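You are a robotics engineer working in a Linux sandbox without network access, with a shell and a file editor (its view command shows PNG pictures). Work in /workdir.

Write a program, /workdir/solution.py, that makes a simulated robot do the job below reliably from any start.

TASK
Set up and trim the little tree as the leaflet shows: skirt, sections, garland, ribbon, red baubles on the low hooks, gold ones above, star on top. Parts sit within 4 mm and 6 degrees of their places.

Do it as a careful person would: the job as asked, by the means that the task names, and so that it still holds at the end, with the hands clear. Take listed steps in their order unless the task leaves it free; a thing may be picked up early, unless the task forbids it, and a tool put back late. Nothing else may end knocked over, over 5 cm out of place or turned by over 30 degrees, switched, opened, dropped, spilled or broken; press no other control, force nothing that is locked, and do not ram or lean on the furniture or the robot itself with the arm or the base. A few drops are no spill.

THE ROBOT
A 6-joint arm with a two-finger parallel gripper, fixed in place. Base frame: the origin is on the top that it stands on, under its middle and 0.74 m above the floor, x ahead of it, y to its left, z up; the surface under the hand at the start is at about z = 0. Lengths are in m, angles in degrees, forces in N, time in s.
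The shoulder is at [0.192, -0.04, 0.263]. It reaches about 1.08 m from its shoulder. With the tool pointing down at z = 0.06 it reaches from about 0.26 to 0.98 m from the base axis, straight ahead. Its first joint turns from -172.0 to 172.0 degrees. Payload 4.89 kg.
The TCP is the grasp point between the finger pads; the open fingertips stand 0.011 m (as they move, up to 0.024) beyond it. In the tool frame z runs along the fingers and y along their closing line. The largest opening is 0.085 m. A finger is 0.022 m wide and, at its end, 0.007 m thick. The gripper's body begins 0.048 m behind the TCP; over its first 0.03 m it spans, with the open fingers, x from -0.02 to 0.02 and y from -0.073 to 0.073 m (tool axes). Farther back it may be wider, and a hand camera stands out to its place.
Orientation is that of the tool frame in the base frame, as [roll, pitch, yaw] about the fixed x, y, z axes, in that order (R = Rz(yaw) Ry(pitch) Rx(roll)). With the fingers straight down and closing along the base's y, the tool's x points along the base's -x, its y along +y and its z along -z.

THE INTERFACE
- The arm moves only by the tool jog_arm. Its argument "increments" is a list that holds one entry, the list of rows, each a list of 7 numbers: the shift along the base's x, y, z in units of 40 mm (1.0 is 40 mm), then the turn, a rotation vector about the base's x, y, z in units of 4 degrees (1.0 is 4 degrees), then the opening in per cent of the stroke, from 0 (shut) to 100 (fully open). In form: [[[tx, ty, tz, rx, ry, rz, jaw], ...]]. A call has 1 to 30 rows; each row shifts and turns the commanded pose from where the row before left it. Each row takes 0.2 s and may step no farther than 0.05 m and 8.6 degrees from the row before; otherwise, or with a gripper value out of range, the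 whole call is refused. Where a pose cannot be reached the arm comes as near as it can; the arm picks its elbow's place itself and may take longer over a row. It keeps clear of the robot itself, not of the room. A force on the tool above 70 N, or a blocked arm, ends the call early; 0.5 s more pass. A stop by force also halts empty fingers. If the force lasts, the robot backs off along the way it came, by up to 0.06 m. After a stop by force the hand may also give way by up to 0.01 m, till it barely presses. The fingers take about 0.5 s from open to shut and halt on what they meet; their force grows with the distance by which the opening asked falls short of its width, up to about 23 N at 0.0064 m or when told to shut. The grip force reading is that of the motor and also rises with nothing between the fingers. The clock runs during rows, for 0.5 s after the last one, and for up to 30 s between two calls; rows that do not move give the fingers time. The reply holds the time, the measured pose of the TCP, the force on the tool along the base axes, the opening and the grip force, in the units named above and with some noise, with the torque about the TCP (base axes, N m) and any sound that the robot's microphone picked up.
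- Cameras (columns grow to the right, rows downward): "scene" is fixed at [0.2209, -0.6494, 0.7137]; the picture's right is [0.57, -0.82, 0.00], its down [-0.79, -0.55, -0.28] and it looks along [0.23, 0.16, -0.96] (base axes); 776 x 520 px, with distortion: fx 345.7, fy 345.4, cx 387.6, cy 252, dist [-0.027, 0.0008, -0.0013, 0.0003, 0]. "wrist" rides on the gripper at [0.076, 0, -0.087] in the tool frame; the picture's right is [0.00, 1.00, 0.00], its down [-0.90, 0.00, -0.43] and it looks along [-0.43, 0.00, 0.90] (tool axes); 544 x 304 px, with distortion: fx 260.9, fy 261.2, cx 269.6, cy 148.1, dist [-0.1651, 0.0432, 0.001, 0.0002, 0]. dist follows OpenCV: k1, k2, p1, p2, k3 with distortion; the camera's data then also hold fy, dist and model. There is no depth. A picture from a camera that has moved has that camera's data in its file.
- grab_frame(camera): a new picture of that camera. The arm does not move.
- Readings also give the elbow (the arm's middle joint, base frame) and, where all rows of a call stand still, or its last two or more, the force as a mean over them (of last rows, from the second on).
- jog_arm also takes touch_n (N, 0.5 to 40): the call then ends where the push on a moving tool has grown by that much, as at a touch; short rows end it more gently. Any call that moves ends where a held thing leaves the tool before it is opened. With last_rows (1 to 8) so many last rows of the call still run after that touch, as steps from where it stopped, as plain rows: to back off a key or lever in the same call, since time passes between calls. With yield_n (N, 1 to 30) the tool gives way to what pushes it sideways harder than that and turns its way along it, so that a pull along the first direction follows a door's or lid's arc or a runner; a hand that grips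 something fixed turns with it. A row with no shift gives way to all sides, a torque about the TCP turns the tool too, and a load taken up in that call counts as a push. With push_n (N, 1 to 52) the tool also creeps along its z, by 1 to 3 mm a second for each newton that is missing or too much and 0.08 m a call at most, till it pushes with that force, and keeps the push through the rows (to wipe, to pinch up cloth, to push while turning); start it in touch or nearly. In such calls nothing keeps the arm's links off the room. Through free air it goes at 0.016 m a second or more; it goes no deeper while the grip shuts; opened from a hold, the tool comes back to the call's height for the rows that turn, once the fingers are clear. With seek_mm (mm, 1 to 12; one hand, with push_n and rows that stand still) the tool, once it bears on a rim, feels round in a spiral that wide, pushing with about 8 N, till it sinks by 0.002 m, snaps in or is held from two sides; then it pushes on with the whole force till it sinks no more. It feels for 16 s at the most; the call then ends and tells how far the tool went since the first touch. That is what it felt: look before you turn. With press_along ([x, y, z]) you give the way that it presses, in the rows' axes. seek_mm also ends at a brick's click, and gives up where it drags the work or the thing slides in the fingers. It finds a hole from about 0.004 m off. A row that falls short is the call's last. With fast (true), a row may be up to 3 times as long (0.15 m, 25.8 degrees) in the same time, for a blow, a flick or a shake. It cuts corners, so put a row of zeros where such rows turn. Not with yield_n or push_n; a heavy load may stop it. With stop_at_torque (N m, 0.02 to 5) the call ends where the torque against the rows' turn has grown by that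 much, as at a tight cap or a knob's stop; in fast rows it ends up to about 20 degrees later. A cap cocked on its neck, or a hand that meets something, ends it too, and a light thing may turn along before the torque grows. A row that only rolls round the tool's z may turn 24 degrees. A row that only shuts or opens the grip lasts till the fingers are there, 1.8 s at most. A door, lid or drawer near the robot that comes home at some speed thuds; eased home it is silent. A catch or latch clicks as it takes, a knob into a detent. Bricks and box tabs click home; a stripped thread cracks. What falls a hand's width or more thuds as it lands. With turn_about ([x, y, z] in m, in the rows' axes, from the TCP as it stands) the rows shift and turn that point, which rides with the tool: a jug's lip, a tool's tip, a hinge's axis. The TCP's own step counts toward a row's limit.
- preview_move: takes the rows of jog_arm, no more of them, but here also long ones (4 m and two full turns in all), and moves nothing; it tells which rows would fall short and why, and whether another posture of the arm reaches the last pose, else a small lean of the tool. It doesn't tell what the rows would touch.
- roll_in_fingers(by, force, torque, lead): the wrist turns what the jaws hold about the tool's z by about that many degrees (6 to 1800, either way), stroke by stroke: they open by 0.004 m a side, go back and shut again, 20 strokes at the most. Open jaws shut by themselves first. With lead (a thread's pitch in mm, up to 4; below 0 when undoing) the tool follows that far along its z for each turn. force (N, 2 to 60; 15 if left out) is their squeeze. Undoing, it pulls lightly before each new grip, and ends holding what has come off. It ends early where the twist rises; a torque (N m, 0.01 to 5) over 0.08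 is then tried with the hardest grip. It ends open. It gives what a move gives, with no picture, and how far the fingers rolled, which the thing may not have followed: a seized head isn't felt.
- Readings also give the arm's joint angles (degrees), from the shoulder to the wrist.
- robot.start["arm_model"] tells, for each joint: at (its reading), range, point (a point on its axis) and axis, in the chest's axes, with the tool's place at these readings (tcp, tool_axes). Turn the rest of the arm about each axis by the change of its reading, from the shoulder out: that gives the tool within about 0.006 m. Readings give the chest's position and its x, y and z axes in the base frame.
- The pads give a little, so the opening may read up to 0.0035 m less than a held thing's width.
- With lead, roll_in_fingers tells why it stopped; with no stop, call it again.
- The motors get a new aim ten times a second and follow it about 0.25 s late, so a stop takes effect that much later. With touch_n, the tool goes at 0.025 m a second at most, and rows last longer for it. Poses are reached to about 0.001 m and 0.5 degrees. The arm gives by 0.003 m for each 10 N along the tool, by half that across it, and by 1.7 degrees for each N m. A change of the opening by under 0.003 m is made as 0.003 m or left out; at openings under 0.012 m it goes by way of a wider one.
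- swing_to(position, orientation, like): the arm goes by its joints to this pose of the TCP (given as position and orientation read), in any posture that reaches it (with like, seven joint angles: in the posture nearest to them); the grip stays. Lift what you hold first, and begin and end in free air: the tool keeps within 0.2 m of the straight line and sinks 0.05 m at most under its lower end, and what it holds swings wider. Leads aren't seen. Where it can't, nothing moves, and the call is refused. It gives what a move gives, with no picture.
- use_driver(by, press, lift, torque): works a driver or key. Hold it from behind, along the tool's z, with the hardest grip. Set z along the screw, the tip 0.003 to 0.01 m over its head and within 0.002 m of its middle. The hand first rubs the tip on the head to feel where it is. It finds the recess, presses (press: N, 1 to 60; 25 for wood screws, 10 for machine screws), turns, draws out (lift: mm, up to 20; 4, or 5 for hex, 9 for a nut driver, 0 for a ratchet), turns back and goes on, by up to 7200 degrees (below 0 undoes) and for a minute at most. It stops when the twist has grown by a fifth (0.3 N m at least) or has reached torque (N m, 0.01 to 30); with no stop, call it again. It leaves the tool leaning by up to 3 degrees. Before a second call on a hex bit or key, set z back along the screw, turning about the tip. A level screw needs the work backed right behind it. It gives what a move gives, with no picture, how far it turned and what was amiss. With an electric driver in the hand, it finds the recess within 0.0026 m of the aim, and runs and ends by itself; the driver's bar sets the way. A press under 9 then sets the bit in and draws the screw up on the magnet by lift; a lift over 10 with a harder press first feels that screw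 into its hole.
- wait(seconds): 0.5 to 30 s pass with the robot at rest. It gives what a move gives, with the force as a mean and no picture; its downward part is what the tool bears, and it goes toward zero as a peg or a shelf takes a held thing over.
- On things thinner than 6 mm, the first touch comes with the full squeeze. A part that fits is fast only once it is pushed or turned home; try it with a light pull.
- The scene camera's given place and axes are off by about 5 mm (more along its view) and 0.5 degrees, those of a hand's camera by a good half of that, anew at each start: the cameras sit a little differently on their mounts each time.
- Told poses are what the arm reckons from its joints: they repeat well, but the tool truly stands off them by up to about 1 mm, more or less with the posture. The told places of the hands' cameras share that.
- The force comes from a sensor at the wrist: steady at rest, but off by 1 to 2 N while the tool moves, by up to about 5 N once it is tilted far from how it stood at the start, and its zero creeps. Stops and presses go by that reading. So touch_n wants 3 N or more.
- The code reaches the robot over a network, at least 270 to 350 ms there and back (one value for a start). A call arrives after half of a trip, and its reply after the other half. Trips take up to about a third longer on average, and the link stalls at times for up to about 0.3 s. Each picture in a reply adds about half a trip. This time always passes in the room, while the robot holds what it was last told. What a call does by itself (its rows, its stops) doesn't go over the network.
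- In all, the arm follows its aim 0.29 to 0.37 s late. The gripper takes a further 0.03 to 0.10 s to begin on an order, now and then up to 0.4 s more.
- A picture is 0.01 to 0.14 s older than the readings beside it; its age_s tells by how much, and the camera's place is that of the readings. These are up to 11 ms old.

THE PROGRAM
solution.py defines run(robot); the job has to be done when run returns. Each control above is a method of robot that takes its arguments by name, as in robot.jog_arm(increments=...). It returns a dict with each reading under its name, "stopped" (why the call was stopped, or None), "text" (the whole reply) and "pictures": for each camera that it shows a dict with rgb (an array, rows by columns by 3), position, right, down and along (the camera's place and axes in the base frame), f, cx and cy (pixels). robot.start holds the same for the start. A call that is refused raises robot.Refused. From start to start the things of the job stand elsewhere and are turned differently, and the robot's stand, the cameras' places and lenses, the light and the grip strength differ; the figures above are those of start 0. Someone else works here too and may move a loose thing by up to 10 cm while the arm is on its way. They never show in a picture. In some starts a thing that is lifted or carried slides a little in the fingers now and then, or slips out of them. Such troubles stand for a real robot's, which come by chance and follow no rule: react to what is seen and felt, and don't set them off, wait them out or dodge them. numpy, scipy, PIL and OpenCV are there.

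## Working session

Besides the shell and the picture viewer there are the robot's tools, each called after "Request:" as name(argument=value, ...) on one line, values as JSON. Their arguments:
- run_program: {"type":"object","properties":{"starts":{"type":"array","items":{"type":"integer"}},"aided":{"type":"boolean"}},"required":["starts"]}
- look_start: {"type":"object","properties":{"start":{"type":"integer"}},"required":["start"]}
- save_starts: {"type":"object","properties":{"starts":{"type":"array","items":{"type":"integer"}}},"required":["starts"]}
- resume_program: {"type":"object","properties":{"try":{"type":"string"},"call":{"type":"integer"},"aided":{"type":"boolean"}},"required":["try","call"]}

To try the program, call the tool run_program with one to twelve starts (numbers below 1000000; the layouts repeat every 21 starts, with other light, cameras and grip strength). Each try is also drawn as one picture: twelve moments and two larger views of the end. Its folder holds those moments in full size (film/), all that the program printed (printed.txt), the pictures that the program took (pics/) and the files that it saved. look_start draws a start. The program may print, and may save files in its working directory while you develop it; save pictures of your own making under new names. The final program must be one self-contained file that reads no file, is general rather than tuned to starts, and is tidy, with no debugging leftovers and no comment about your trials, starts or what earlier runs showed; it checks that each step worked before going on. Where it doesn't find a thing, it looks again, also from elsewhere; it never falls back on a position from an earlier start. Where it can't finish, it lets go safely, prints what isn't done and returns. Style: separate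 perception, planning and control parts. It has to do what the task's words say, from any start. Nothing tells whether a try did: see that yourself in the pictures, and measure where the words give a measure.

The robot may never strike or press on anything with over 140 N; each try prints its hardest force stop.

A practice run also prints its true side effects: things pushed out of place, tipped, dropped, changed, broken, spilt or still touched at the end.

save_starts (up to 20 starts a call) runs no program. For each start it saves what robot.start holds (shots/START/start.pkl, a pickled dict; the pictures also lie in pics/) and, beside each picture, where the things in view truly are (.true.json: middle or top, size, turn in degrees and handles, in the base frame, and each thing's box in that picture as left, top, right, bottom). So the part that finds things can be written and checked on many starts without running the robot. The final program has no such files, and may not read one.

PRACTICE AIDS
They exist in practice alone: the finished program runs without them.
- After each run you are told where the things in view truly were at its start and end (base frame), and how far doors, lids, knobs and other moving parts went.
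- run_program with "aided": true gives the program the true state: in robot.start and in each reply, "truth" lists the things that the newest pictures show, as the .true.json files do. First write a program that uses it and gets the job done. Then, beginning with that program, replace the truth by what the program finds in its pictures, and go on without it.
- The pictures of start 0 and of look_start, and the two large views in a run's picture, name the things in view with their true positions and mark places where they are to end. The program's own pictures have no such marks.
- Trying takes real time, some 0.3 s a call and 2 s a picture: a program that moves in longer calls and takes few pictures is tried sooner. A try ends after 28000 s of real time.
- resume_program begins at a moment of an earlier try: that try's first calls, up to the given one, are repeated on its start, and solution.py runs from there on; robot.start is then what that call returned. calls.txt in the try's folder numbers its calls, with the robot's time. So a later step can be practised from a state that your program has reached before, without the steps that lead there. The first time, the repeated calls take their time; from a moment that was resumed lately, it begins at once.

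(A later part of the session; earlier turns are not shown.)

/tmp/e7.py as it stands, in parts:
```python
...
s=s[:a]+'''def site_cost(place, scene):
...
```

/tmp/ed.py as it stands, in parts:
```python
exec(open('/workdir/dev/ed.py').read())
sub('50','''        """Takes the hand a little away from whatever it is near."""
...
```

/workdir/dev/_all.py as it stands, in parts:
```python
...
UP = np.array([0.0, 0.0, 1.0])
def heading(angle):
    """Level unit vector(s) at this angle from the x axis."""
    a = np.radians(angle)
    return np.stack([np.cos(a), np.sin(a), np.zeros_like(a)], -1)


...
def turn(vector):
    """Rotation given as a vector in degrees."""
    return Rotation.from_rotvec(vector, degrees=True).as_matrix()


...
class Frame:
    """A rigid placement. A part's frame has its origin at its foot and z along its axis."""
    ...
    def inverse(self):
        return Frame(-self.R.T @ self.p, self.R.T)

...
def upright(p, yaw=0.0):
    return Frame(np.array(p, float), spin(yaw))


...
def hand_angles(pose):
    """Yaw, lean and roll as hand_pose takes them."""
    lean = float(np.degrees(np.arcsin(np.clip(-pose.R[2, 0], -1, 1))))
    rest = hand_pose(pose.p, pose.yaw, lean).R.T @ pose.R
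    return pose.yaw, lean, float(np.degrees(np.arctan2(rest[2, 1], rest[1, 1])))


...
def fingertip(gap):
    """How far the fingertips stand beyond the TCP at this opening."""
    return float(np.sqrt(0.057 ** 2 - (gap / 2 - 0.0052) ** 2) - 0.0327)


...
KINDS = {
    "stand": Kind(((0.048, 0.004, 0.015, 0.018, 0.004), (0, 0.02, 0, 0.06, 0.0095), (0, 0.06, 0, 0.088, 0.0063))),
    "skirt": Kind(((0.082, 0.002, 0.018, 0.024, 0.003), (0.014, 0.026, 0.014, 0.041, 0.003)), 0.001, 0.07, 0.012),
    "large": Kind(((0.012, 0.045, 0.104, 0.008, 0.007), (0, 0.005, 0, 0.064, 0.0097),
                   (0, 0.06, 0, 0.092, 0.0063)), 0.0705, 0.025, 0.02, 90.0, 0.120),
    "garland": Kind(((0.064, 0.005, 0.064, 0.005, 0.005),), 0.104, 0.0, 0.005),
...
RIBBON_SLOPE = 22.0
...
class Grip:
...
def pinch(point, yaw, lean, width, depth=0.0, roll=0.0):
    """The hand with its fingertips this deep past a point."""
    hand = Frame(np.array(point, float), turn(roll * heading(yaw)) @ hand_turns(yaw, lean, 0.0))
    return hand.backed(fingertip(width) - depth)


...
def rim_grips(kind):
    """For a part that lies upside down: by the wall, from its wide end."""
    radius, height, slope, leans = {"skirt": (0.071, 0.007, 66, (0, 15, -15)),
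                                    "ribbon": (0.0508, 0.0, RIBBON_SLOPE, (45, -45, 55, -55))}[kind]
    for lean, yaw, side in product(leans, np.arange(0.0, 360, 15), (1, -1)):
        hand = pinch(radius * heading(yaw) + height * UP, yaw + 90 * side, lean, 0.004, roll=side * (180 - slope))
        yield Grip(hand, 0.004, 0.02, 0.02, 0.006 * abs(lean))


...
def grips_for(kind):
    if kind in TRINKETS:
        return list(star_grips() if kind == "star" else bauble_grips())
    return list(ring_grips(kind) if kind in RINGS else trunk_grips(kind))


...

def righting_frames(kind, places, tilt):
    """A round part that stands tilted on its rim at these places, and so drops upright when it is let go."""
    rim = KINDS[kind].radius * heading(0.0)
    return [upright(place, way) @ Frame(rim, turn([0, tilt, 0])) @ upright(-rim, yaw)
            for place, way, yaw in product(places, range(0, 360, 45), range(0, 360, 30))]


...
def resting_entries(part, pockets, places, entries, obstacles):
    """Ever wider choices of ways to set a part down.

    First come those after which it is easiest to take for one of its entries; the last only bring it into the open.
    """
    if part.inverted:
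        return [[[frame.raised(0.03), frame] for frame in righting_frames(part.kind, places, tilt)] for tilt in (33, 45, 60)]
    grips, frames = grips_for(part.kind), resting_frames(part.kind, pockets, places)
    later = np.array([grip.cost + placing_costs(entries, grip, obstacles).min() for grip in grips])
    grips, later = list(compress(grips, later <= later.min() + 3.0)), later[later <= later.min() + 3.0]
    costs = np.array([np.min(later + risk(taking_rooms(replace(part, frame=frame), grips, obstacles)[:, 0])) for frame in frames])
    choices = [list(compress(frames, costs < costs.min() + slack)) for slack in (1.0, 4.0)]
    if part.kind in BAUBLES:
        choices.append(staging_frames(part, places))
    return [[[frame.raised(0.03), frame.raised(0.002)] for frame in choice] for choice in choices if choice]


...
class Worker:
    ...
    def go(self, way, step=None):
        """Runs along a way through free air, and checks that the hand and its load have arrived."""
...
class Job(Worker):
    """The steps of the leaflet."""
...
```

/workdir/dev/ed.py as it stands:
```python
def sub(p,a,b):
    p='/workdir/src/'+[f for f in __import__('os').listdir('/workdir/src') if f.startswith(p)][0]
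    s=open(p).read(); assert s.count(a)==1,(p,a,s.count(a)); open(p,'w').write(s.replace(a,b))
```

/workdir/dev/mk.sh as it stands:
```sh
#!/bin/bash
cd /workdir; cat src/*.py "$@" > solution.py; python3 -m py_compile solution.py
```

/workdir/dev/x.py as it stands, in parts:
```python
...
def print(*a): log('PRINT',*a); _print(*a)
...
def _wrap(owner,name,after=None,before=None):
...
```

Request:
run_program(starts=[1,3,5,7,9,13], aided=true)

```text
start 1: the program ran to its end; ended at 1350 s after 505 calls; force stops 0; side effects: mini ribbon on the floor; picture: runs/073_start1/film.png
truly, at the start (base frame, m): little tree stand middle [0.313, -0.498, 0.047], turned 68.0 degrees; mini red bauble middle [0.255, -0.326, 0.034], turned 88.0 degrees; mini red bauble middle [0.257, -0.281, 0.034], turned 88.0 degrees; large tree section middle [0.304, -0.911, 0.047], turned 99.0 degrees; mini red bauble middle [0.259, -0.235, 0.034], turned 88.0 degrees; mini red bauble middle [0.26, -0.189, 0.034], turned 88.0 degrees; small tree section middle [0.456, -0.054, 0.05], turned 88.0 degrees; mini gold bauble middle [0.209, -0.325, 0.034], turned 88.0 degrees; mini gold bauble middle [0.211, -0.279, 0.034], turned 88.0 degrees; wired bead garland middle [0.231, -0.659, 0.005], turned 91.0 degrees; mini gold bauble middle [0.213, -0.233, 0.034], turned 88.0 degrees; mini gold bauble middle [0.214, -0.187, 0.034], turned 88.0 degrees; middle tree section middle [0.43, -0.266, 0.044], turned 90.0 degrees; wired ribbon hoop middle [0.293, -0.023, 0.009], turned 82.0 degrees; star topper middle [0.239, -0.138, 0.049], turned 88.0 degrees; little tree skirt middle [0.408, -0.669, 0.022], turned 91.0 degrees
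truly, at the end (base frame, m): mini red bauble middle [0.255, -0.326, 0.034], turned 88.0 degrees; mini red bauble middle [0.257, -0.281, 0.034], turned 88.0 degrees; large tree section middle [0.313, -0.498, 0.117], turned 130.0 degrees; mini red bauble middle [0.259, -0.235, 0.034], turned 88.0 degrees; mini red bauble middle [0.26, -0.189, 0.034], turned 88.0 degrees; small tree section middle [0.456, -0.054, 0.05], turned 88.0 degrees; mini gold bauble middle [0.209, -0.325, 0.034], turned 88.0 degrees; mini gold bauble middle [0.211, -0.279, 0.034], turned 88.0 degrees; wired bead garland middle [0.313, -0.498, 0.11], turned -167.0 degrees; mini gold bauble middle [0.213, -0.233, 0.034], turned 88.0 degrees; mini gold bauble middle [0.214, -0.187, 0.034], turned 88.0 degrees; middle tree section middle [0.313, -0.498, 0.188], turned 130.0 degrees; star topper middle [0.239, -0.138, 0.049], turned 88.0 degrees; little tree skirt middle [0.312, -0.498, 0.023], turned 21.0 degrees; bauble holder middle [0.236, -0.234, 0.014], turned 88.0 degrees
Trouble: the skirt was flipped by the test.
Trouble: the ribbon was flipped by the test.
Trouble: the ribbon is not to be found.
Trouble: the ribbon is not to be found.
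Trouble: the ribbon is not to be found.
Trouble: the ribbon is not to be found.
Giving up: the same step keeps failing.
Not in place: small section, ribbon, red bauble 1, red bauble 2, red bauble 3, red bauble 4, gold bauble 1, gold bauble 2, gold bauble 3, gold bauble 4, star.

start 3: the program ran to its end; ended at 729 s after 308 calls; force stops 0; side effects: none; picture: runs/073_start3/film.png
truly, at the start (base frame, m): little tree stand middle [0.28, -0.55, 0.047], turned 74.0 degrees; mini red bauble middle [0.259, -0.377, 0.034], turned 105.0 degrees; mini red bauble middle [0.247, -0.332, 0.034], turned 105.0 degrees; large tree section middle [0.307, -0.967, 0.047], turned 100.0 degrees; mini red bauble middle [0.235, -0.288, 0.034], turned 105.0 degrees; mini red bauble middle [0.224, -0.243, 0.034], turned 105.0 degrees; small tree section middle [0.465, -0.083, 0.05], turned 108.0 degrees; mini gold bauble middle [0.214, -0.388, 0.034], turned 105.0 degrees; mini gold bauble middle [0.203, -0.344, 0.034], turned 105.0 degrees; wired bead garland middle [0.209, -0.718, 0.005], turned 92.0 degrees; mini gold bauble middle [0.191, -0.299, 0.034], turned 105.0 degrees; mini gold bauble middle [0.179, -0.255, 0.034], turned 105.0 degrees; middle tree section middle [0.433, -0.319, 0.044], turned 91.0 degrees; wired ribbon hoop middle [0.296, -0.083, 0.009], turned 82.0 degrees; star topper middle [0.189, -0.201, 0.049], turned 105.0 degrees; little tree skirt middle [0.435, -0.725, 0.022], turned 90.0 degrees
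truly, at the end (base frame, m): mini red bauble middle [0.259, -0.377, 0.034], turned 105.0 degrees; large tree section middle [0.28, -0.55, 0.117], turned 89.0 degrees; small tree section middle [0.465, -0.082, 0.05], turned 108.0 degrees; mini gold bauble middle [0.214, -0.388, 0.034], turned 105.0 degrees; wired bead garland middle [0.28, -0.55, 0.11], turned 46.0 degrees; middle tree section middle [0.28, -0.55, 0.188], turned 90.0 degrees; wired ribbon hoop middle [0.279, -0.548, 0.184], turned -62.0 degrees; star topper middle [0.189, -0.201, 0.049], turned 105.0 degrees; little tree skirt middle [0.279, -0.55, 0.023], turned 24.0 degrees
Trouble: the skirt was flipped by the test.
Trouble: the ribbon was flipped by the test.
Not in place: small section, red bauble 1, red bauble 2, red bauble 3, red bauble 4, gold bauble 1, gold bauble 2, gold bauble 3, gold bauble 4, star.

start 5: the program ran to its end; ended at 744 s after 309 calls; force stops 0; side effects: none; picture: runs/073_start5/film.png
truly, at the start (base frame, m): little tree stand middle [0.333, -0.499, 0.047], turned 120.0 degrees; mini red bauble middle [0.265, -0.37, 0.034], turned 98.0 degrees; mini red bauble middle [0.259, -0.324, 0.034], turned 98.0 degrees; large tree section middle [0.305, -0.907, 0.047], turned 74.0 degrees; mini red bauble middle [0.252, -0.279, 0.034], turned 98.0 degrees; mini red bauble middle [0.246, -0.233, 0.034], turned 98.0 degrees; small tree section middle [0.448, -0.071, 0.05], turned 92.0 degrees; mini gold bauble middle [0.219, -0.376, 0.034], turned 98.0 degrees; mini gold bauble middle [0.213, -0.33, 0.034], turned 98.0 degrees; wired bead garland middle [0.21, -0.665, 0.005], turned 90.0 degrees; mini gold bauble middle [0.207, -0.285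, 0.034], turned 98.0 degrees; mini gold bauble middle [0.201, -0.239, 0.034], turned 98.0 degrees; middle tree section middle [0.432, -0.281, 0.044], turned 87.0 degrees; wired ribbon hoop middle [0.22, -0.042, 0.009], turned 98.0 degrees; star topper middle [0.217, -0.187, 0.049], turned 98.0 degrees; little tree skirt middle [0.435, -0.675, 0.022], turned 90.0 degrees
truly, at the end (base frame, m): mini red bauble middle [0.265, -0.37, 0.034], turned 98.0 degrees; mini red bauble middle [0.259, -0.324, 0.034], turned 98.0 degrees; large tree section middle [0.333, -0.499, 0.117], turned 90.0 degrees; mini red bauble middle [0.252, -0.279, 0.034], turned 98.0 degrees; mini red bauble middle [0.246, -0.233, 0.034], turned 98.0 degrees; small tree section middle [0.448, -0.071, 0.05], turned 92.0 degrees; mini gold bauble middle [0.219, -0.376, 0.034], turned 98.0 degrees; mini gold bauble middle [0.213, -0.33, 0.034], turned 98.0 degrees; wired bead garland middle [0.334, -0.499, 0.109], turned 105.0 degrees; mini gold bauble middle [0.207, -0.285, 0.034], turned 98.0 degrees; mini gold bauble middle [0.201, -0.239, 0.034], turned 98.0 degrees; middle tree section middle [0.333, -0.499, 0.188], turned 90.0 degrees; wired ribbon hoop middle [0.334, -0.499, 0.184], turned 90.0 degrees; star topper middle [0.217, -0.187, 0.049], turned 98.0 degrees; little tree skirt middle [0.333, -0.498, 0.023], turned 110.0 degrees
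Trouble: the skirt was flipped by the test.
Trouble: the ribbon was flipped by the test.
Not in place: small section, red bauble 1, red bauble 2, red bauble 3, red bauble 4, gold bauble 1, gold bauble 2, gold bauble 3, gold bauble 4, star.

start 7: the program ran to its end; ended at 771 s after 327 calls; force stops 0; side effects: none; picture: runs/073_start7/film.png
truly, at the start (base frame, m): little tree stand middle [0.361, -0.493, 0.047], turned 69.0 degrees; mini red bauble middle [0.143, -0.383, 0.034], turned 74.0 degrees; mini red bauble middle [0.156, -0.339, 0.034], turned 74.0 degrees; large tree section middle [0.326, -0.925, 0.047], turned 82.0 degrees; mini red bauble middle [0.168, -0.295, 0.034], turned 74.0 degrees; mini red bauble middle [0.181, -0.251, 0.034], turned 74.0 degrees; small tree section middle [0.464, -0.044, 0.05], turned 97.0 degrees; mini gold bauble middle [0.099, -0.37, 0.034], turned 74.0 degrees; mini gold bauble middle [0.111, -0.326, 0.034], turned 74.0 degrees; wired bead garland middle [0.233, -0.674, 0.005], turned 79.0 degrees; mini gold bauble middle [0.124, -0.282, 0.034], turned 74.0 degrees; mini gold bauble middle [0.137, -0.238, 0.034], turned 74.0 degrees; middle tree section middle [0.429, -0.285, 0.044], turned 87.0 degrees; wired ribbon hoop middle [0.303, -0.014, 0.009], turned 86.0 degrees; star topper middle [0.173, -0.196, 0.049], turned 74.0 degrees; little tree skirt middle [0.444, -0.669, 0.022], turned 85.0 degrees
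truly, at the end (base frame, m): mini red bauble middle [0.143, -0.383, 0.034], turned 74.0 degrees; mini red bauble middle [0.156, -0.339, 0.034], turned 74.0 degrees; large tree section middle [0.361, -0.493, 0.117], turned 70.0 degrees; mini red bauble middle [0.168, -0.295, 0.034], turned 74.0 degrees; mini red bauble middle [0.181, -0.251, 0.034], turned 74.0 degrees; small tree section middle [0.464, -0.044, 0.05], turned 97.0 degrees; mini gold bauble middle [0.099, -0.37, 0.034], turned 74.0 degrees; mini gold bauble middle [0.111, -0.326, 0.034], turned 74.0 degrees; wired bead garland middle [0.362, -0.493, 0.11], turned 162.0 degrees; mini gold bauble middle [0.124, -0.282, 0.034], turned 74.0 degrees; mini gold bauble middle [0.137, -0.238, 0.034], turned 74.0 degrees; middle tree section middle [0.36, -0.493, 0.188], turned 70.0 degrees; wired ribbon hoop middle [0.361, -0.492, 0.184], turned 143.0 degrees; star topper middle [0.173, -0.196, 0.049], turned 74.0 degrees; little tree skirt middle [0.36, -0.493, 0.023], turned 133.0 degrees
Trouble: the skirt was flipped by the test.
Trouble: the ribbon was flipped by the test.
Not in place: small section, red bauble 1, red bauble 2, red bauble 3, red bauble 4, gold bauble 1, gold bauble 2, gold bauble 3, gold bauble 4, star.

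start 9: the program ran to its end; ended at 1075 s after 441 calls; force stops 0; side effects: none; picture: runs/073_start9/film.png
truly, at the start (base frame, m): little tree stand middle [0.292, -0.491, 0.047], turned 113.0 degrees; mini red bauble middle [0.21, -0.36, 0.034], turned 96.0 degrees; mini red bauble middle [0.206, -0.314, 0.034], turned 96.0 degrees; large tree section middle [0.297, -0.923, 0.047], turned 109.0 degrees; mini red bauble middle [0.201, -0.268, 0.034], turned 96.0 degrees; mini red bauble middle [0.196, -0.223, 0.034], turned 96.0 degrees; small tree section middle [0.449, -0.056, 0.05], turned 96.0 degrees; mini gold bauble middle [0.165, -0.365, 0.034], turned 96.0 degrees; mini gold bauble middle [0.16, -0.319, 0.034], turned 96.0 degrees; wired bead garland middle [0.222, -0.662, 0.005], turned 91.0 degrees; mini gold bauble middle [0.155, -0.273, 0.034], turned 96.0 degrees; mini gold bauble middle [0.15, -0.228, 0.034], turned 96.0 degrees; middle tree section middle [0.405, -0.272, 0.044], turned 86.0 degrees; wired ribbon hoop middle [0.187, -0.064, 0.009], turned 93.0 degrees; star topper middle [0.167, -0.175, 0.049], turned 96.0 degrees; little tree skirt middle [0.431, -0.671, 0.022], turned 89.0 degrees
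truly, at the end (base frame, m): mini red bauble middle [0.21, -0.36, 0.034], turned 96.0 degrees; mini red bauble middle [0.206, -0.314, 0.034], turned 96.0 degrees; large tree section middle [0.293, -0.491, 0.117], turned 109.0 degrees; mini red bauble middle [0.201, -0.268, 0.034], turned 96.0 degrees; mini red bauble middle [0.196, -0.223, 0.034], turned 96.0 degrees; small tree section middle [0.449, -0.056, 0.05], turned 96.0 degrees; mini gold bauble middle [0.165, -0.365, 0.034], turned 96.0 degrees; mini gold bauble middle [0.16, -0.319, 0.034], turned 96.0 degrees; wired bead garland middle [0.292, -0.491, 0.11], turned -173.0 degrees; mini gold bauble middle [0.155, -0.273, 0.034], turned 96.0 degrees; mini gold bauble middle [0.15, -0.228, 0.034], turned 96.0 degrees; middle tree section middle [0.292, -0.491, 0.188], turned 109.0 degrees; wired ribbon hoop middle [0.315, -0.184, 0.009], turned -167.0 degrees; star topper middle [0.167, -0.175, 0.049], turned 96.0 degrees; little tree skirt middle [0.292, -0.491, 0.023], turned 46.0 degrees
Trouble: the skirt was flipped by the test.
Trouble: the ribbon was flipped by the test.
Trouble: there is no way to carry the ribbon.
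Trouble: the ribbon is not where it was.
Trouble: there is no way to carry the ribbon.
Trouble: there is no way to carry the ribbon.
Trouble: there is no way to carry the ribbon.
Giving up: the same step keeps failing.
Not in place: small section, ribbon, red bauble 1, red bauble 2, red bauble 3, red bauble 4, gold bauble 1, gold bauble 2, gold bauble 3, gold bauble 4, star.

start 13: the program ran to its end; ended at 1160 s after 476 calls; force stops 0; side effects: none; picture: runs/073_start13/film.png
truly, at the start (base frame, m): little tree stand middle [0.281, -0.496, 0.047], turned 66.0 degrees; mini red bauble middle [0.196, -0.348, 0.034], turned 72.0 degrees; mini red bauble middle [0.21, -0.304, 0.034], turned 72.0 degrees; large tree section middle [0.37, -0.919, 0.047], turned 87.0 degrees; mini red bauble middle [0.224, -0.26, 0.034], turned 72.0 degrees; mini red bauble middle [0.238, -0.216, 0.034], turned 72.0 degrees; small tree section middle [0.459, -0.058, 0.05], turned 104.0 degrees; mini gold bauble middle [0.152, -0.334, 0.034], turned 72.0 degrees; mini gold bauble middle [0.166, -0.29, 0.034], turned 72.0 degrees; wired bead garland middle [0.23, -0.681, 0.005], turned 81.0 degrees; mini gold bauble middle [0.18, -0.246, 0.034], turned 72.0 degrees; mini gold bauble middle [0.194, -0.202, 0.034], turned 72.0 degrees; middle tree section middle [0.431, -0.29, 0.044], turned 90.0 degrees; wired ribbon hoop middle [0.202, -0.036, 0.009], turned 65.0 degrees; star topper middle [0.231, -0.161, 0.049], turned 72.0 degrees; little tree skirt middle [0.435, -0.675, 0.022], turned 90.0 degrees
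truly, at the end (base frame, m): 
Trouble: the skirt was flipped by the test.
Trouble: the ribbon was flipped by the test.
Trouble: there is no way to carry the ribbon.
Trouble: there is no way to grip the ribbon.
Trouble: there is no way to carry the ribbon.
Trouble: there is no way to carry the ribbon.
Trouble: there is no way to carry the ribbon.
Giving up: the same step keeps failing.
Not in place: small section, ribbon, red bauble 1, red bauble 2, red bauble 3, red bauble 4, gold bauble 1, gold bauble 2, gold bauble 3, gold bauble 4, star.
```

```bash
cd /workdir && for s in 1 9 13; do echo "=== $s"; sed -n '/TEST FLIP ribbon/,$p' runs/073_start$s/log.txt | grep -v "touch_n" | head -48 | cut -c1-165; done; for s in 1 3 5 7 9 13; do grep -E "TEST FLIP|fix (skirt|ribbon) OK.*/1[0-9][0-9] |grip (skirt|ribbon)" runs/073_start$s/log.txt | grep -E "FLIP|tilt 1[0-9][0-9]" | awk '{print $1,$2,$3,$4,$5,$NF}' | head -12 | tr '\n' ';'; echo; done
```

```text
=== 1
NOTE TEST FLIP ribbon 125
  # p052_ribbon_take_close_on t 552.5 hand [ 0.34  -0.013  0.061] [ 25.  41. -29.]
     fix ribbon OK 0.42/94 [ 0.2914 -0.024  -0.    ] yaw -0.0 tilt 0.0 err -2 -1 -0 y-0 tilt 0/0 
     shut to 0.0023
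  # p053_ribbon_take_gauge t 563.4 hand [ 0.327 -0.043  0.052] [ 24.  41. -30.]
     fix ribbon OK 0.34/67 [ 0.2928 -0.0232  0.0201] yaw -0.4 tilt 0.3 err -1 -1 0 y-0 tilt 0/1 change [ 0.3  0.6 -0. ] [ 0.4  0.2 -0.4]
  # p054_ribbon_bring_gauge t 576.7 hand [0.294 0.027 0.095] [-170.  -83.    8.]
     fix ribbon OK 0.32/67 [ 0.2907 -0.0242  0.0973] yaw 89.5 tilt 125.2 err -2 -0 -2 y0 tilt 125/126 change [-0.5 -0.5 -0.6] [-0.1 -0.3  0.5]
PRINT Trouble: the ribbon was flipped by the test.
  # p055_ribbon_build_check_tree t 598.5 hand [ 0.459 -0.498  0.21 ] [-0. 25. -0.]
  # p056_ribbon_build_check_tree t 610.5 hand [ 0.165 -0.497  0.21 ] [-180.   25.    0.]
     fix tree OK 0.40/240 [ 0.3106 -0.4983 -0.0002] yaw -6.1 tilt 0.0  
== ribbon t 610.5 cpu 119
  # p057_ribbon_locate_sight t 616.6 hand [ 0.276 -0.084  0.151] [-105.   20.    0.]
  # p058_ribbon_locate_sight t 627.2 hand [0.307 0.036 0.152] [75. 20. -0.]
  # p059_ribbon_locate_sight t 632.4 hand [ 0.351 -0.04   0.152] [-15.  20.  -0.]
     fix ribbon !!NO 0.08/203 [ 0.2775 -0.1124  0.0503] yaw -77.6 tilt 87.6 err -94 -331 782 y-0 tilt 88/180 
  # p060_ribbon_locate_sight t 643.5 hand [ 0.308 -0.023  0.162] [180. -10.   0.]
  # p061_ribbon_locate_sight t 653.0 hand [0.384 0.029 0.123] [30. 40. -0.]
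     fix ribbon None
  # p062_ribbon_seek_searches t 658.7 hand [0.412 0.046 0.246] [30. 20.  0.]
  # p063_ribbon_seek_searches t 663.0 hand [0.292 0.116 0.246] [90. 20.  0.]
     fix ribbon None
  # p064_ribbon_searches_overview t 675.8 hand [ 0.246 -0.799  0.366] [-180.   -0.    0.]
  # p065_ribbon_searches_overview t 680.4 hand [ 0.311 -0.45   0.374] [-180.  -10.   -0.]
  # p066_ribbon_searches_overview t 685.2 hand [ 0.31  -0.1    0.375] [-180.  -10.   -0.]
     fix ribbon !!NO 0.13/200 [ 0.2295 -0.1045  0.0536] yaw -178.8 tilt 93.7 err -136 -314 784 y0 tilt 94/180 
  # p067_ribbon_searches_overview t 708.7 hand [ 0.2   -0.717  0.366] [90. -0. -0.]
  # p068_ribbon_searches_overview t 714.3 hand [ 0.2   -0.43   0.375] [ 90. -10.   0.]
  # p069_ribbon_searches_overview t 719.0 hand [ 0.2   -0.081  0.375] [ 90. -10.   0.]
     fix ribbon !!NO 0.16/119 [ 0.2547 -0.4135  0.0539] yaw 23.8 tilt 93.0 err -127 -629 784 y0 tilt 93/180 
  # p070_ribbon_searches_overview t 741.2 hand [ 0.45  -0.754  0.372] [-90. -20.   0.]
  # p071_ribbon_searches_overview t 745.5 hand [ 0.45  -0.469  0.374] [-90. -10.   0.]
  # p072_ribbon_searches_overview t 749.9 hand [ 0.45  -0.119  0.374] [-90. -10.   0.]
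     fix ribbon !!NO 0.14/66 [ 0.4049 -0.6181  0.0523] yaw -149.3 tilt 79.5 err 24 -833 785 y0 tilt 80/180 
PRINT Trouble: the ribbon is not to be found.
  # p073_ribbon_build_check_tree t 776.8 hand [ 0.459 -0.498  0.211] [ 0. 25. -0.]
  # p074_ribbon_build_check_tree t 788.7 hand [ 0.166 -0.497  0.21 ] [-180.   25.    0.]
     fix tree OK 0.40/240 [ 0.3105 -0.4984 -0.0002] yaw -6.1 tilt 0.0  
== ribbon t 788.7 cpu 174
  # p075_ribbon_locate_sight t 794.8 hand [ 0.275 -0.084  0.151] [-105.   20.   -0.]
  # p076_ribbon_locate_sight t 805.3 hand [0.307 0.036 0.152] [75. 20.  0.]
  # p077_ribbon_locate_sight t 810.6 hand [ 0.351 -0.04   0.151] [-15.  20.  -0.]
     fix ribbon !!NO 0.08/204 [ 0.2772 -0.1122  0.0512] yaw -78.6 tilt 87.8 err -94 -331 783 y-0 tilt 88/180 
  # p078_ribbon_locate_sight t 820.3 hand [ 0.309 -0.024  0.163] [-180.  -10.   -0.]
  # p079_ribbon_locate_sight t 828.4 hand [0.384 0.03  0.122] [30. 40. -0.]
     fix ribbon None
  # p080_ribbon_seek_searches t 834.0 hand [0.412 0.046 0.247] [30. 20.  0.]
=== 9
NOTE TEST FLIP ribbon 125
  # p052_ribbon_take_close_on t 547.1 hand [ 0.234 -0.077  0.062] [ -5.  41. -30.]
     fix ribbon OK 0.55/93 [ 0.1878 -0.0637 -0.    ] yaw 0.0 tilt 0.0 err 1 0 -0 y0 tilt 0/0 
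     shut to 0.0028
  # p053_ribbon_take_gauge t 557.8 hand [ 0.208 -0.098  0.052] [ -5.  41. -29.]
     fix ribbon OK 0.43/65 [ 0.19   -0.0623  0.0211] yaw -1.5 tilt 1.4 err 1 -1 0 y0 tilt 1/2 change [2.3 1.1 0.7] [ 1.2 -0.1 -1.5]
  # p054_ribbon_bring_gauge t 572.8 hand [ 0.222 -0.03   0.094] [147. -82.   5.]
     fix ribbon OK 0.41/63 [ 0.1864 -0.0635  0.0964] yaw 0.6 tilt 124.4 err 2 0 0 y0 tilt 124/125 change [ 0.1 -0.3  1.3] [ 0.4  0.4 -0.3]
PRINT Trouble: the ribbon was flipped by the test.
  # p055_ribbon_build_check_tree t 593.5 hand [ 0.44  -0.491  0.21 ] [-0. 25.  0.]
  # p056_ribbon_build_check_tree t 602.9 hand [ 0.147 -0.492  0.21 ] [-180.   25.   -0.]
     fix tree OK 0.42/240 [ 0.2935 -0.4909  0.    ] yaw 3.9 tilt 0.0  
== ribbon t 602.9 cpu 121
  # p057_ribbon_locate_sight t 615.3 hand [ 0.217 -0.117  0.151] [-60.  20.  -0.]
  # p058_ribbon_locate_sight t 620.5 hand [ 0.24  -0.032  0.151] [30. 20.  0.]
  # p059_ribbon_locate_sight t 624.5 hand [ 0.29  -0.091  0.121] [-15.  40.   0.]
     fix ribbon None
  # p060_ribbon_locate_sight t 637.8 hand [ 0.23  -0.062  0.157] [-180.  -20.   -0.]
  # p061_ribbon_locate_sight t 647.8 hand [0.249 0.045 0.102] [60. 50. -0.]
     fix ribbon None
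  # p062_ribbon_seek_searches t 653.8 hand [0.257 0.058 0.246] [60. 20.  0.]
  # p063_ribbon_seek_searches t 658.2 hand [ 0.327 -0.064  0.246] [-0. 20. -0.]
     fix ribbon OK 0.64/130 [ 0.3808 -0.1949  0.018 ] yaw -0.0 tilt 180.0 err 1 1 -0 y-0 tilt 180/180 
  # p064_ribbon_seek_sight t 667.2 hand [ 0.443 -0.196  0.151] [-0. 20.  0.]
  # p065_ribbon_seek_sight t 671.7 hand [ 0.413 -0.141  0.151] [59. 20.  0.]
  # p066_ribbon_seek_sight t 681.4 hand [ 0.396 -0.255  0.152] [-75.  20.  -0.]
     fix ribbon OK 0.62/300 [ 0.3812 -0.1959  0.018 ] yaw -0.0 tilt 180.0 err 1 0 -0 y-0 tilt 180/180 
   grip ribbon None
NOTE shift ribbon
   grip ribbon None
   grip ribbon [126. -41. 150.] world [-126.   41.  -30.]
  # p067_ribbon_take_close_on t 697.1 hand [ 0.436 -0.261  0.063] [-125.   41.  -29.]
     fix inverted OK 0.49/100 [ 0.3813 -0.1963  0.0178] yaw 0.0 tilt 179.7  
     shut to 0.0024
  # p068_ribbon_take_gauge t 707.7 hand [ 0.432 -0.227  0.055] [-125.   41.  -29.]
     fix ribbon OK 0.42/89 [ 0.3787 -0.2015  0.0414] yaw 4.0 tilt 173.6 err -1 2 -1 y-0 tilt 174/174 change [-2.8  5.6 -2.9] [ 5.6 -3.8 -3.9]
PRINT Trouble: there is no way to carry the ribbon.
  # p069_ribbon_build_check_tree t 735.7 hand [ 0.439 -0.491  0.21 ] [-0. 25.  0.]
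  # p070_ribbon_build_check_tree t 745.1 hand [ 0.147 -0.491  0.21 ] [-180.   25.    0.]
     fix tree OK 0.44/240 [ 0.2934 -0.4912  0.    ] yaw 3.9 tilt 0.0  
== ribbon t 745.1 cpu 145
  # p071_ribbon_locate_sight t 750.6 hand [ 0.322 -0.214  0.15 ] [-165.   20.   -0.]
  # p072_ribbon_locate_sight t 756.9 hand [ 0.365 -0.137  0.151] [105.  20.  -0.]
  # p073_ribbon_locate_sight t 765.2 hand [ 0.366 -0.257  0.149] [-105.   20.    0.]
     fix ribbon OK 0.64/300 [ 0.3825 -0.1994  0.018 ] yaw -0.0 tilt 180.0 err 0 1 -0 y-0 tilt 180/180 
   grip ribbon None
NOTE shift ribbon
   grip ribbon None
=== 13
NOTE TEST FLIP ribbon 125
  # p054_ribbon_take_close_on t 576.6 hand [ 0.25  -0.049  0.061] [ -6.  41. -30.]
     fix ribbon OK 0.45/93 [ 0.201  -0.0354 -0.    ] yaw -0.0 tilt 0.0 err -1 1 -0 y-0 tilt 0/0 
     shut to 0.0024
  # p055_ribbon_take_gauge t 587.2 hand [ 0.22  -0.068  0.052] [ -5.  41. -30.]
     fix ribbon OK 0.36/65 [ 0.2005 -0.0355  0.0201] yaw 0.2 tilt 0.4 err -2 -1 0 y-0 tilt 0/0 change [ 0.3 -0.9 -0.4] [ 0.4 -0.1 -0.1]
  # p056_ribbon_bring_gauge t 603.4 hand [0.206 0.014 0.094] [-171.  -82.   10.]
     fix ribbon OK 0.35/65 [ 0.2024 -0.0366  0.0966] yaw 44.6 tilt 124.9 err -2 2 -3 y0 tilt 125/125 change [-0.8  0.4 -0.3] [-0.1  0.1  0.5]
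PRINT Trouble: the ribbon was flipped by the test.
  # p057_ribbon_build_check_tree t 624.4 hand [ 0.43  -0.497  0.21 ] [ 0. 25. -0.]
  # p058_ribbon_build_check_tree t 636.1 hand [ 0.135 -0.497  0.211] [-180.   25.    0.]
     fix tree OK 0.32/240 [ 0.2829 -0.5002 -0.0002] yaw -2.5 tilt 0.0  
== ribbon t 636.1 cpu 119
  # p059_ribbon_locate_sight t 643.8 hand [0.246 0.008 0.151] [45. 20.  0.]
  # p060_ribbon_locate_sight t 648.6 hand [ 0.245 -0.079  0.151] [-45.  20.  -0.]
  # p061_ribbon_locate_sight t 652.8 hand [ 0.31  -0.036  0.122] [ 0. 40.  0.]
     fix ribbon None
  # p062_ribbon_locate_sight t 664.4 hand [ 0.247 -0.035  0.158] [180. -20.  -0.]
  # p063_ribbon_locate_sight t 673.9 hand [0.235 0.086 0.101] [75. 50.  0.]
     fix ribbon None
  # p064_ribbon_seek_searches t 679.9 hand [0.238 0.101 0.248] [75. 20.  0.]
  # p065_ribbon_seek_searches t 684.0 hand [0.338 0.001 0.246] [15. 20.  0.]
     fix ribbon OK 0.52/130 [0.3844 0.0247 0.018 ] yaw -0.0 tilt 180.0 err -2 2 -0 y-0 tilt 180/180 
  # p066_ribbon_seek_sight t 692.3 hand [0.444 0.041 0.152] [15. 20. -0.]
  # p067_ribbon_seek_sight t 696.4 hand [0.4   0.085 0.151] [75. 20.  0.]
  # p068_ribbon_seek_sight t 706.6 hand [ 0.428 -0.019  0.151] [-45.  20.  -0.]
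     fix ribbon OK 0.57/300 [0.3859 0.0239 0.018 ] yaw 0.0 tilt 180.0 err -0 1 -0 y-0 tilt 180/180 
   grip ribbon None
NOTE shift ribbon
   grip ribbon None
   grip ribbon [ 66. -41. 150.] world [-66.  41. -30.]
  # p069_ribbon_take_close_on t 723.8 hand [0.47  0.038 0.063] [-66.  41. -29.]
     fix inverted OK 0.43/100 [0.3852 0.0235 0.018 ] yaw -0.0 tilt 179.6  
     shut to 0.002
  # p070_ribbon_take_gauge t 734.2 hand [0.437 0.052 0.055] [-65.  41. -29.]
   !! MOVED p070_ribbon_take_gauge small tree section [ 22. -18.   0. -13.] 0
     fix ribbon OK 0.50/88 [0.3889 0.0176 0.0438] yaw 4.4 tilt 173.5 err 1 -0 1 y-0 tilt 173/173 change [ 4.4  5.2 -5.3] [ 0.1 -7.1 -4. ]
PRINT Trouble: there is no way to carry the ribbon.
  # p071_ribbon_build_check_tree t 762.0 hand [ 0.429 -0.498  0.21 ] [ 0. 25.  0.]
  # p072_ribbon_build_check_tree t 775.0 hand [ 0.136 -0.496  0.21 ] [-180.   25.    0.]
     fix tree OK 0.34/240 [ 0.2827 -0.5001 -0.0002] yaw -2.5 tilt 0.0  
== ribbon t 775.0 cpu 144
  # p073_ribbon_locate_sight t 782.3 hand [0.354 0.076 0.152] [120.  20.   0.]
  # p074_ribbon_locate_sight t 789.2 hand [ 0.355 -0.03   0.152] [-120.   20.    0.]
  # p075_ribbon_locate_sight t 793.4 hand [ 0.416 -0.029  0.152] [-60.  20.  -0.]
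     fix ribbon OK 0.47/300 [0.3851 0.0248 0.018 ] yaw -0.0 tilt 180.0 err 1 1 -0 y-0 tilt 180/180 
   grip ribbon None
NOTE shift ribbon
NOTE TEST FLIP skirt 125 125;fix skirt OK 0.51/75 [ ];fix skirt OK 0.71/353 [ 179/180;fix skirt OK 0.71/360 [ 180/180;NOTE TEST FLIP ribbon 125 125;fix ribbon OK 0.32/67 [ 0.5];
NOTE TEST FLIP skirt 125 125;fix skirt OK 0.54/72 [ -0.6];fix skirt OK 0.71/357 [ 180/180;fix skirt OK 0.73/360 [ 179/180;NOTE TEST FLIP ribbon 125 125;fix ribbon OK 0.41/65 [ ];
NOTE TEST FLIP skirt 125 125;fix skirt OK 0.41/71 [ -1.7];fix skirt OK 0.63/348 [ 180/180;fix skirt OK 0.66/360 [ 180/180;NOTE TEST FLIP ribbon 125 125;fix ribbon OK 0.28/60 [ ];
NOTE TEST FLIP skirt 125 125;fix skirt OK 0.53/73 [ ];fix skirt OK 0.72/357 [ 180/180;fix skirt OK 0.72/360 [ 180/180;NOTE TEST FLIP ribbon 125 125;fix ribbon OK 0.41/65 [ ];
NOTE TEST FLIP skirt 135 135;fix skirt OK 0.54/72 [ -0.6];fix skirt OK 0.66/280 [ 149/149;fix skirt OK 0.70/321 [ 149/149;NOTE TEST FLIP ribbon 125 125;fix ribbon OK 0.41/63 [ -0.3];fix ribbon OK 0.64/130 [ 180/180;fix ribbon OK 0.62/300 [ 180/180;fix ribbon OK 0.42/89 [ -3.9];fix ribbon OK 0.64/300 [ 180/180;fix ribbon OK 0.64/278 [ 180/180;fix ribbon OK 0.62/300 [ 180/180;
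NOTE TEST FLIP skirt 135 135;fix skirt OK 0.52/71 [ ];fix skirt OK 0.68/356 [ 180/180;fix skirt OK 0.70/360 [ 179/180;NOTE TEST FLIP ribbon 125 125;fix ribbon OK 0.35/65 [ 0.5];fix ribbon OK 0.52/130 [0.3844 180/180;fix ribbon OK 0.57/300 [0.3859 180/180;fix ribbon OK 0.50/88 [0.3889 ];fix ribbon OK 0.47/300 [0.3851 180/180;fix ribbon OK 0.38/87 [0.3833 0.6];fix ribbon OK 0.59/300 [ 180/180;
```

```bash
cd /workdir && cat > /tmp/e3.py <<'E'
exec(open('/workdir/dev/ed.py').read())
sub('35','''    radius, height, slope, leans = {"skirt": (0.071, 0.007, 66, (0, 15, -15)),
                                    "ribbon": (0.0508, 0.0, RIBBON_SLOPE, (45, -45, 55, -55))}[kind]
    for lean, yaw, side in product(leans, np.arange(0.0, 360, 15), (1, -1)):
        hand = pinch(radius * heading(yaw) + height * UP, yaw + 90 * side, lean, 0.004, roll=side * (180 - slope))
        yield Grip(hand, 0.004, 0.02, 0.02, 0.006 * abs(lean))
''','''    radius, height, slope, leans = {"skirt": (0.071, 0.007, 66, (0, 15, -15)),
                                    "ribbon": (0.0492, 0.004, RIBBON_SLOPE, (45, -45, 55, -55))}[kind]
    for lean, yaw, side in product(leans, np.arange(0.0, 360, 15), (1, -1)):
        point = radius * heading(yaw) + height * UP - 0.00015 * lean * heading(yaw + 90 * side)
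        yield Grip(pinch(point, yaw + 90 * side, lean, 0.004, roll=side * (180 - slope)), 0.004, 0.018, 0.018, 0.006 * abs(lean))
''')
sub('35','''def righting_frames(kind, places, tilt):
    """A round part that stands tilted on its rim at these places, and so drops upright when it is let go."""
    rim = KINDS[kind].radius * heading(0.0)
    return [upright(place, way) @ Frame(rim, turn([0, tilt, 0])) @ upright(-rim, yaw)
            for place, way, yaw in product(places, range(0, 360, 45), range(0, 360, 30))]
''','''def righting_frames(kind, places):
    """A round part that stands tilted on its rim at these places, and so drops upright when it is let go."""
    rim, tilts = KINDS[kind].radius * heading(0.0), (36, 45) if kind == "skirt" else (50, 60)
    return [upright(place, way) @ Frame(rim, turn([0, tilt, 0])) @ upright(-rim, yaw)
            for place, tilt, way, yaw in product(places, tilts, range(0, 360, 45), range(0, 360, 30))]
''')
sub('35','''for frame in righting_frames(part.kind, places, tilt)] for tilt in (33, 45, 60)]''','''for frame in righting_frames(part.kind, places)]]''')
E
python3 /tmp/e3.py; cat > /tmp/t3.py <<'E'
exec(open('/workdir/dev/pl.py').read())
# where does the wall lie in the pads?
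for g in [g for g in rim_grips('ribbon')][0:200:48]+[g for g in grips_for('ribbon') if g.cost>0.25][:50:48]:
    a=np.arange(0,360,1.); t=np.linspace(0,1,10)[:,None,None]
    wall=(0.0507*heading(a)+0.0003*UP)*(1-t)+t*(0.0441*heading(a)+0.0174*UP)
    q=g.hand.inverse()(wall.reshape(-1,3)); tip=fingertip(0.004)
    m=(np.abs(q[:,0])<0.011)&(q[:,2]<tip)&(q[:,2]>tip-0.038)&(np.abs(q[:,1])<0.02)
    print(np.round(hand_angles(g.hand)),m.sum(),'y %.1f..%.1f'%(1000*q[m,1].min(),1000*q[m,1].max()),np.round(1000*q[m].mean(0),1))
E
python3 /tmp/t3.py; cat dev/rs.py; python3 dev/rs.py 073_start9 57;  python3 dev/rs.py 073_start13 59
```

```text
[111. -41. 150.] 89 y -0.2..1.2 [ 5.1  0.2 18.5]
[ 69.  41. 150.] 89 y -0.2..1.2 [-5.1  0.2 18.5]
[118. -49. 145.] 114 y -0.2..2.0 [ 5.3  0.3 16.5]
[ 62.  49. 145.] 114 y -0.2..2.0 [-5.3  0.3 16.5]
[111. -41. -30.] 67 y -0.7..0.3 [-6.   0.1 19.5]
[ 69.  41. -30.] 67 y -0.7..0.3 [ 6.   0.1 19.5]
"""usage: rs.py run picture-number : writes dev/state.py, prints the call to resume at"""
exec(open('/workdir/dev/pl.py').read())
import re
run,n=sys.argv[1],int(sys.argv[2])
f=glob.glob(f'/workdir/runs/{run}/p{n:03d}_*.pkl')[0]; d=pickle.load(open(f,'rb'))
first=pickle.load(open(sorted(glob.glob(f'/workdir/runs/{run}/p*_skirt_*.pkl'))[0],'rb'))
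leaf=[l for l in open(f'/workdir/runs/{run}/log.txt') if l.startswith('leaflet (')][0]
nums=[float(x) for x in re.findall(r'-?\d+\.\d*(?:e-?\d+)?',leaf)]
S=dict(parts={k:(v[1].tolist(),v[2].tolist(),bool(v[3])) for k,v in d['parts'].items()},tray=[a.tolist() for a in d['tray']],mount=[a.tolist() for a in d['mount']],white=d['white'].tolist(),leaflet=nums,
  places=[first['parts'][k][1].tolist() for k in ('skirt','large','garland','middle','ribbon','small') if d['parts'][k][3]])
open('/workdir/dev/state.py','w').write('STATE='+repr(S)+'''
def _restore(r,job,robot):
    S=STATE; sc=job.scene; F=lambda a:Frame(np.array(a[0]),np.array(a[1]))
    sc.tray=F(S['tray']); job.camera.mount=F(S['mount']); job.camera.white=np.array(S['white']); sc.leaflet=upright(S['leaflet'][:3],S['leaflet'][3]); sc.places=[np.array(p) for p in S['places']]
    for k,v in S['parts'].items():
        p=sc.parts[k]; p.frame=F(v); p.fitted=v[2]
        if p.seat is not None and np.linalg.norm((sc.tray@p.seat).p-p.frame.p)>0.004: p.seat=None
    for p in sc.of_kind(*BAUBLES):
        if p.fitted: p.hook=min(range(4),key=lambda k:np.linalg.norm(hung_frame(sc.parts[TIER[p.kind]],k).p-p.frame.p))
_wrap(Job,'__init__',_restore)
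''')
calls=[l.split() for l in open(f'/workdir/runs/{run}/calls.txt') if 'grab_frame' in l and l[0].isdigit()]
print(f.split('/')[-1],'resume at call',int(calls[n-1][0])-1,calls[n-1])
p057_ribbon_locate_sight.pkl resume at call 250 ['251', '615.7', 's', 'grab_frame']
p059_ribbon_locate_sight.pkl resume at call 261 ['262', '644.1', 's', 'grab_frame']
```

```bash
cd /workdir && cat > /tmp/rib.py <<'E'

def _r2(r,job,robot):
    p=job.scene.parts['ribbon']; job.scene.places.append(p.frame.p*[1,1,0]); p.astray=True
_wrap(Job,'__init__',_r2)
def _cap(r,s):
    if s.reading['t']>1200: raise RuntimeError('test time cap')
_wrap(Arm,'picture',_cap)
Job.ORDER=Job.ORDER[:6]
E
dev/mk.sh dev/x.py dev/state.py /tmp/rib.py
```

```text
(no output)
```

Request:
resume_program(try="073_start13", call=261, aided=true)

```text
start 13: the program ran to its end; ended at 948 s after 132 calls; force stops 0; side effects: none; picture: runs/074_start13/film.png
truly, at the start (base frame, m): little tree stand middle [0.281, -0.496, 0.047], turned 66.0 degrees; mini red bauble middle [0.196, -0.348, 0.034], turned 72.0 degrees; mini red bauble middle [0.21, -0.304, 0.034], turned 72.0 degrees; large tree section middle [0.37, -0.919, 0.047], turned 87.0 degrees; mini red bauble middle [0.224, -0.26, 0.034], turned 72.0 degrees; mini red bauble middle [0.238, -0.216, 0.034], turned 72.0 degrees; small tree section middle [0.459, -0.058, 0.05], turned 104.0 degrees; mini gold bauble middle [0.152, -0.334, 0.034], turned 72.0 degrees; mini gold bauble middle [0.166, -0.29, 0.034], turned 72.0 degrees; wired bead garland middle [0.23, -0.681, 0.005], turned 81.0 degrees; mini gold bauble middle [0.18, -0.246, 0.034], turned 72.0 degrees; mini gold bauble middle [0.194, -0.202, 0.034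], turned 72.0 degrees; middle tree section middle [0.431, -0.29, 0.044], turned 90.0 degrees; wired ribbon hoop middle [0.202, -0.036, 0.009], turned 65.0 degrees; star topper middle [0.231, -0.161, 0.049], turned 72.0 degrees; little tree skirt middle [0.435, -0.675, 0.022], turned 90.0 degrees
truly, at the end (base frame, m): mini red bauble middle [0.196, -0.348, 0.034], turned 72.0 degrees; mini red bauble middle [0.21, -0.304, 0.034], turned 72.0 degrees; large tree section middle [0.282, -0.496, 0.117], turned 110.0 degrees; mini red bauble middle [0.224, -0.26, 0.034], turned 72.0 degrees; mini red bauble middle [0.238, -0.216, 0.034], turned 72.0 degrees; small tree section middle [0.46, -0.058, 0.05], turned 104.0 degrees; mini gold bauble middle [0.152, -0.334, 0.034], turned 72.0 degrees; mini gold bauble middle [0.166, -0.29, 0.034], turned 72.0 degrees; wired bead garland middle [0.282, -0.496, 0.11], turned 71.0 degrees; mini gold bauble middle [0.18, -0.246, 0.034], turned 72.0 degrees; mini gold bauble middle [0.194, -0.202, 0.034], turned 72.0 degrees; middle tree section middle [0.281, -0.496, 0.188], turned 110.0 degrees; wired ribbon hoop middle [0.282, -0.497, 0.184], turned -55.0 degrees; star topper middle [0.231, -0.161, 0.049], turned 72.0 degrees; little tree skirt middle [0.281, -0.497, 0.023], turned 46.0 degrees
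Not in place: small section, red bauble 1, red bauble 2, red bauble 3, red bauble 4, gold bauble 1, gold bauble 2, gold bauble 3, gold bauble 4, star.
```

```bash
cd /workdir && d=$(ls -d runs/*_start13 | tail -1); grep -v "touch_n" $d/log.txt | sed -n '8,60p' | cut -c1-165; python3 dev/rs.py 073_start9 57; dev/mk.sh dev/x.py dev/state.py /tmp/rib.py
```

```text
     fix ribbon None
  # p006_ribbon_seek_searches t 675.0 hand [0.204 0.105 0.247] [89. 20. -0.]
  # p007_ribbon_seek_searches t 679.3 hand [0.324 0.034 0.247] [30. 20.  0.]
     fix ribbon OK 0.50/134 [0.3828 0.0243 0.018 ] yaw 0.0 tilt 180.0 err -3 1 -0 y0 tilt 180/180 
  # p008_ribbon_seek_sight t 688.2 hand [0.437 0.055 0.151] [30. 20.  0.]
  # p009_ribbon_seek_sight t 692.5 hand [0.383 0.086 0.151] [90. 20.  0.]
  # p010_ribbon_seek_sight t 703.3 hand [ 0.427 -0.02   0.151] [-46.  20.  -0.]
     fix ribbon OK 0.56/300 [0.3857 0.0239 0.018 ] yaw -0.0 tilt 180.0 err -0 1 -0 y-0 tilt 180/180 
   grip ribbon None
NOTE shift ribbon
   grip ribbon [-141.  -41. -150.] world [141.  41.  30.]
  # p011_ribbon_take_close_on t 722.6 hand [0.423 0.094 0.06 ] [140.  41.  30.]
     fix inverted OK 0.41/100 [0.3859 0.0239 0.0173] yaw -0.0 tilt 179.6  
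     shut to 0.0028
  # p012_ribbon_take_gauge t 734.3 hand [0.428 0.059 0.05 ] [140.  41.  29.]
     fix ribbon OK 0.33/87 [0.3852 0.0223 0.0423] yaw -0.0 tilt 173.6 err 0 -1 -2 y-0 tilt 174/173 change [-0.1  0.2 -4.3] [-3.4 -5.8  0.1]
  # p013_ribbon_bring_gauge t 742.6 hand [ 0.464 -0.266  0.099] [-168.  -52.  -64.]
     fix ribbon OK 0.42/85 [ 0.4137 -0.2765  0.0747] yaw 45.3 tilt 60.7 err 0 0 0 y-0 tilt 61/60 change [-1.1 -1.7 -1.5] [-0.5 -0.   1.1]
  # p014_ribbon_locate_sight t 760.5 hand [ 0.347 -0.283  0.191] [-167.   20.    0.]
  # p015_ribbon_locate_sight t 764.6 hand [ 0.388 -0.327  0.191] [-107.   20.    0.]
  # p016_ribbon_locate_sight t 770.5 hand [ 0.364 -0.224  0.191] [133.  20.   0.]
     fix ribbon OK 0.68/298 [ 0.4574 -0.3015 -0.    ] yaw -0.0 tilt 0.0 err 1 -0 -0 y-0 tilt 0/0 
  # p017_ribbon_locate_sight t 777.7 hand [ 0.416 -0.256  0.151] [133.  20.   0.]
  # p018_ribbon_locate_sight t 782.0 hand [ 0.475 -0.242  0.152] [73. 20.  0.]
  # p019_ribbon_locate_sight t 788.1 hand [ 0.397 -0.315  0.152] [-167.   20.   -0.]
     fix ribbon OK 0.66/300 [ 0.457  -0.3007 -0.    ] yaw -0.0 tilt 0.0 err 1 0 -0 y-0 tilt 0/0 
   grip ribbon [-159.  -41.  -30.] world [-159.  -41.  -30.]
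  # p020_ribbon_take_close_on t 802.5 hand [ 0.499 -0.275  0.062] [-159.  -41.  -30.]
     fix ribbon OK 0.40/77 [ 0.4561 -0.3     0.    ] yaw -0.0 tilt 0.0 err 0 1 0 y-0 tilt 0/0 
     shut to 0.0028
  # p021_ribbon_take_gauge t 813.0 hand [ 0.467 -0.262  0.052] [-160.  -41.  -29.]
     fix ribbon OK 0.71/54 [ 0.4597 -0.3017  0.0218] yaw 4.7 tilt 7.9 err 2 0 1 y0 tilt 8/1 change [ 2.8 -1.4  1.4] [0.8 7.6 4.6]
  # p022_ribbon_bring_gauge t 823.9 hand [ 0.26 -0.53  0.28] [-11. -33. -26.]
     fix ribbon OK 0.48/54 [ 0.2807 -0.5003  0.2437] yaw 156.2 tilt 4.7 err -1 -1 -3 y0 tilt 5/9 change [-0.1  2.6 -5.4] [3.9 2.3 1.1]
  # p023_ribbon_centre_ring_ring_offset t 840.1 hand [ 0.276 -0.497  0.286] [0. 0. 0.]
  # p024_ribbon_centre_ring_ring_offset t 847.5 hand [ 0.288 -0.498  0.286] [180.  -0.   0.]
     fix ribbon OK 0.48/173 [ 0.2852 -0.4989  0.1756] yaw 154.8 tilt 2.2 err 1 -1 1 y-0 tilt 2/2 
   ring off [ 2.6 -1.6  0. ]
NOTE push ribbon 3.0
  # p025_ribbon_centre_ring_ring_offset t 870.2 hand [ 0.28  -0.5    0.288] [0. 0. 0.]
  # p026_ribbon_centre_ring_ring_offset t 877.5 hand [ 0.292 -0.499  0.288] [180.  -0.   0.]
     fix ribbon OK 0.48/173 [ 0.2845 -0.4985  0.1762] yaw 154.7 tilt 2.8 err 1 -2 1 y0 tilt 3/1 
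   ring off [ 1.8 -1.2  0. ]
NOTE push ribbon 2.2
  # p027_ribbon_centre_ring_ring_offset t 899.9 hand [ 0.279 -0.499  0.289] [-0. -0.  0.]
  # p028_ribbon_centre_ring_ring_offset t 907.6 hand [ 0.289 -0.499  0.289] [180.   0.   0.]
     fix ribbon OK 0.49/172 [ 0.2842 -0.4983  0.1765] yaw 154.7 tilt 2.5 err 1 -1 1 y-0 tilt 2/1 
   ring off [ 1.6 -0.9  0. ]
NOTE push ribbon 1.8
  # p029_ribbon_centre_ring_ring_offset t 929.8 hand [ 0.279 -0.499  0.289] [0. 0. 0.]
  # p030_ribbon_centre_ring_ring_offset t 938.5 hand [ 0.288 -0.499  0.288] [180.   0.  -0.]
     fix ribbon OK 0.50/172 [ 0.2838 -0.4981  0.1768] yaw 154.7 tilt 1.6 err 2 -1 2 y-0 tilt 2/1 
   ring off [ 1.3 -0.7  0. ]
p057_ribbon_locate_sight.pkl resume at call 250 ['251', '615.7', 's', 'grab_frame']
```

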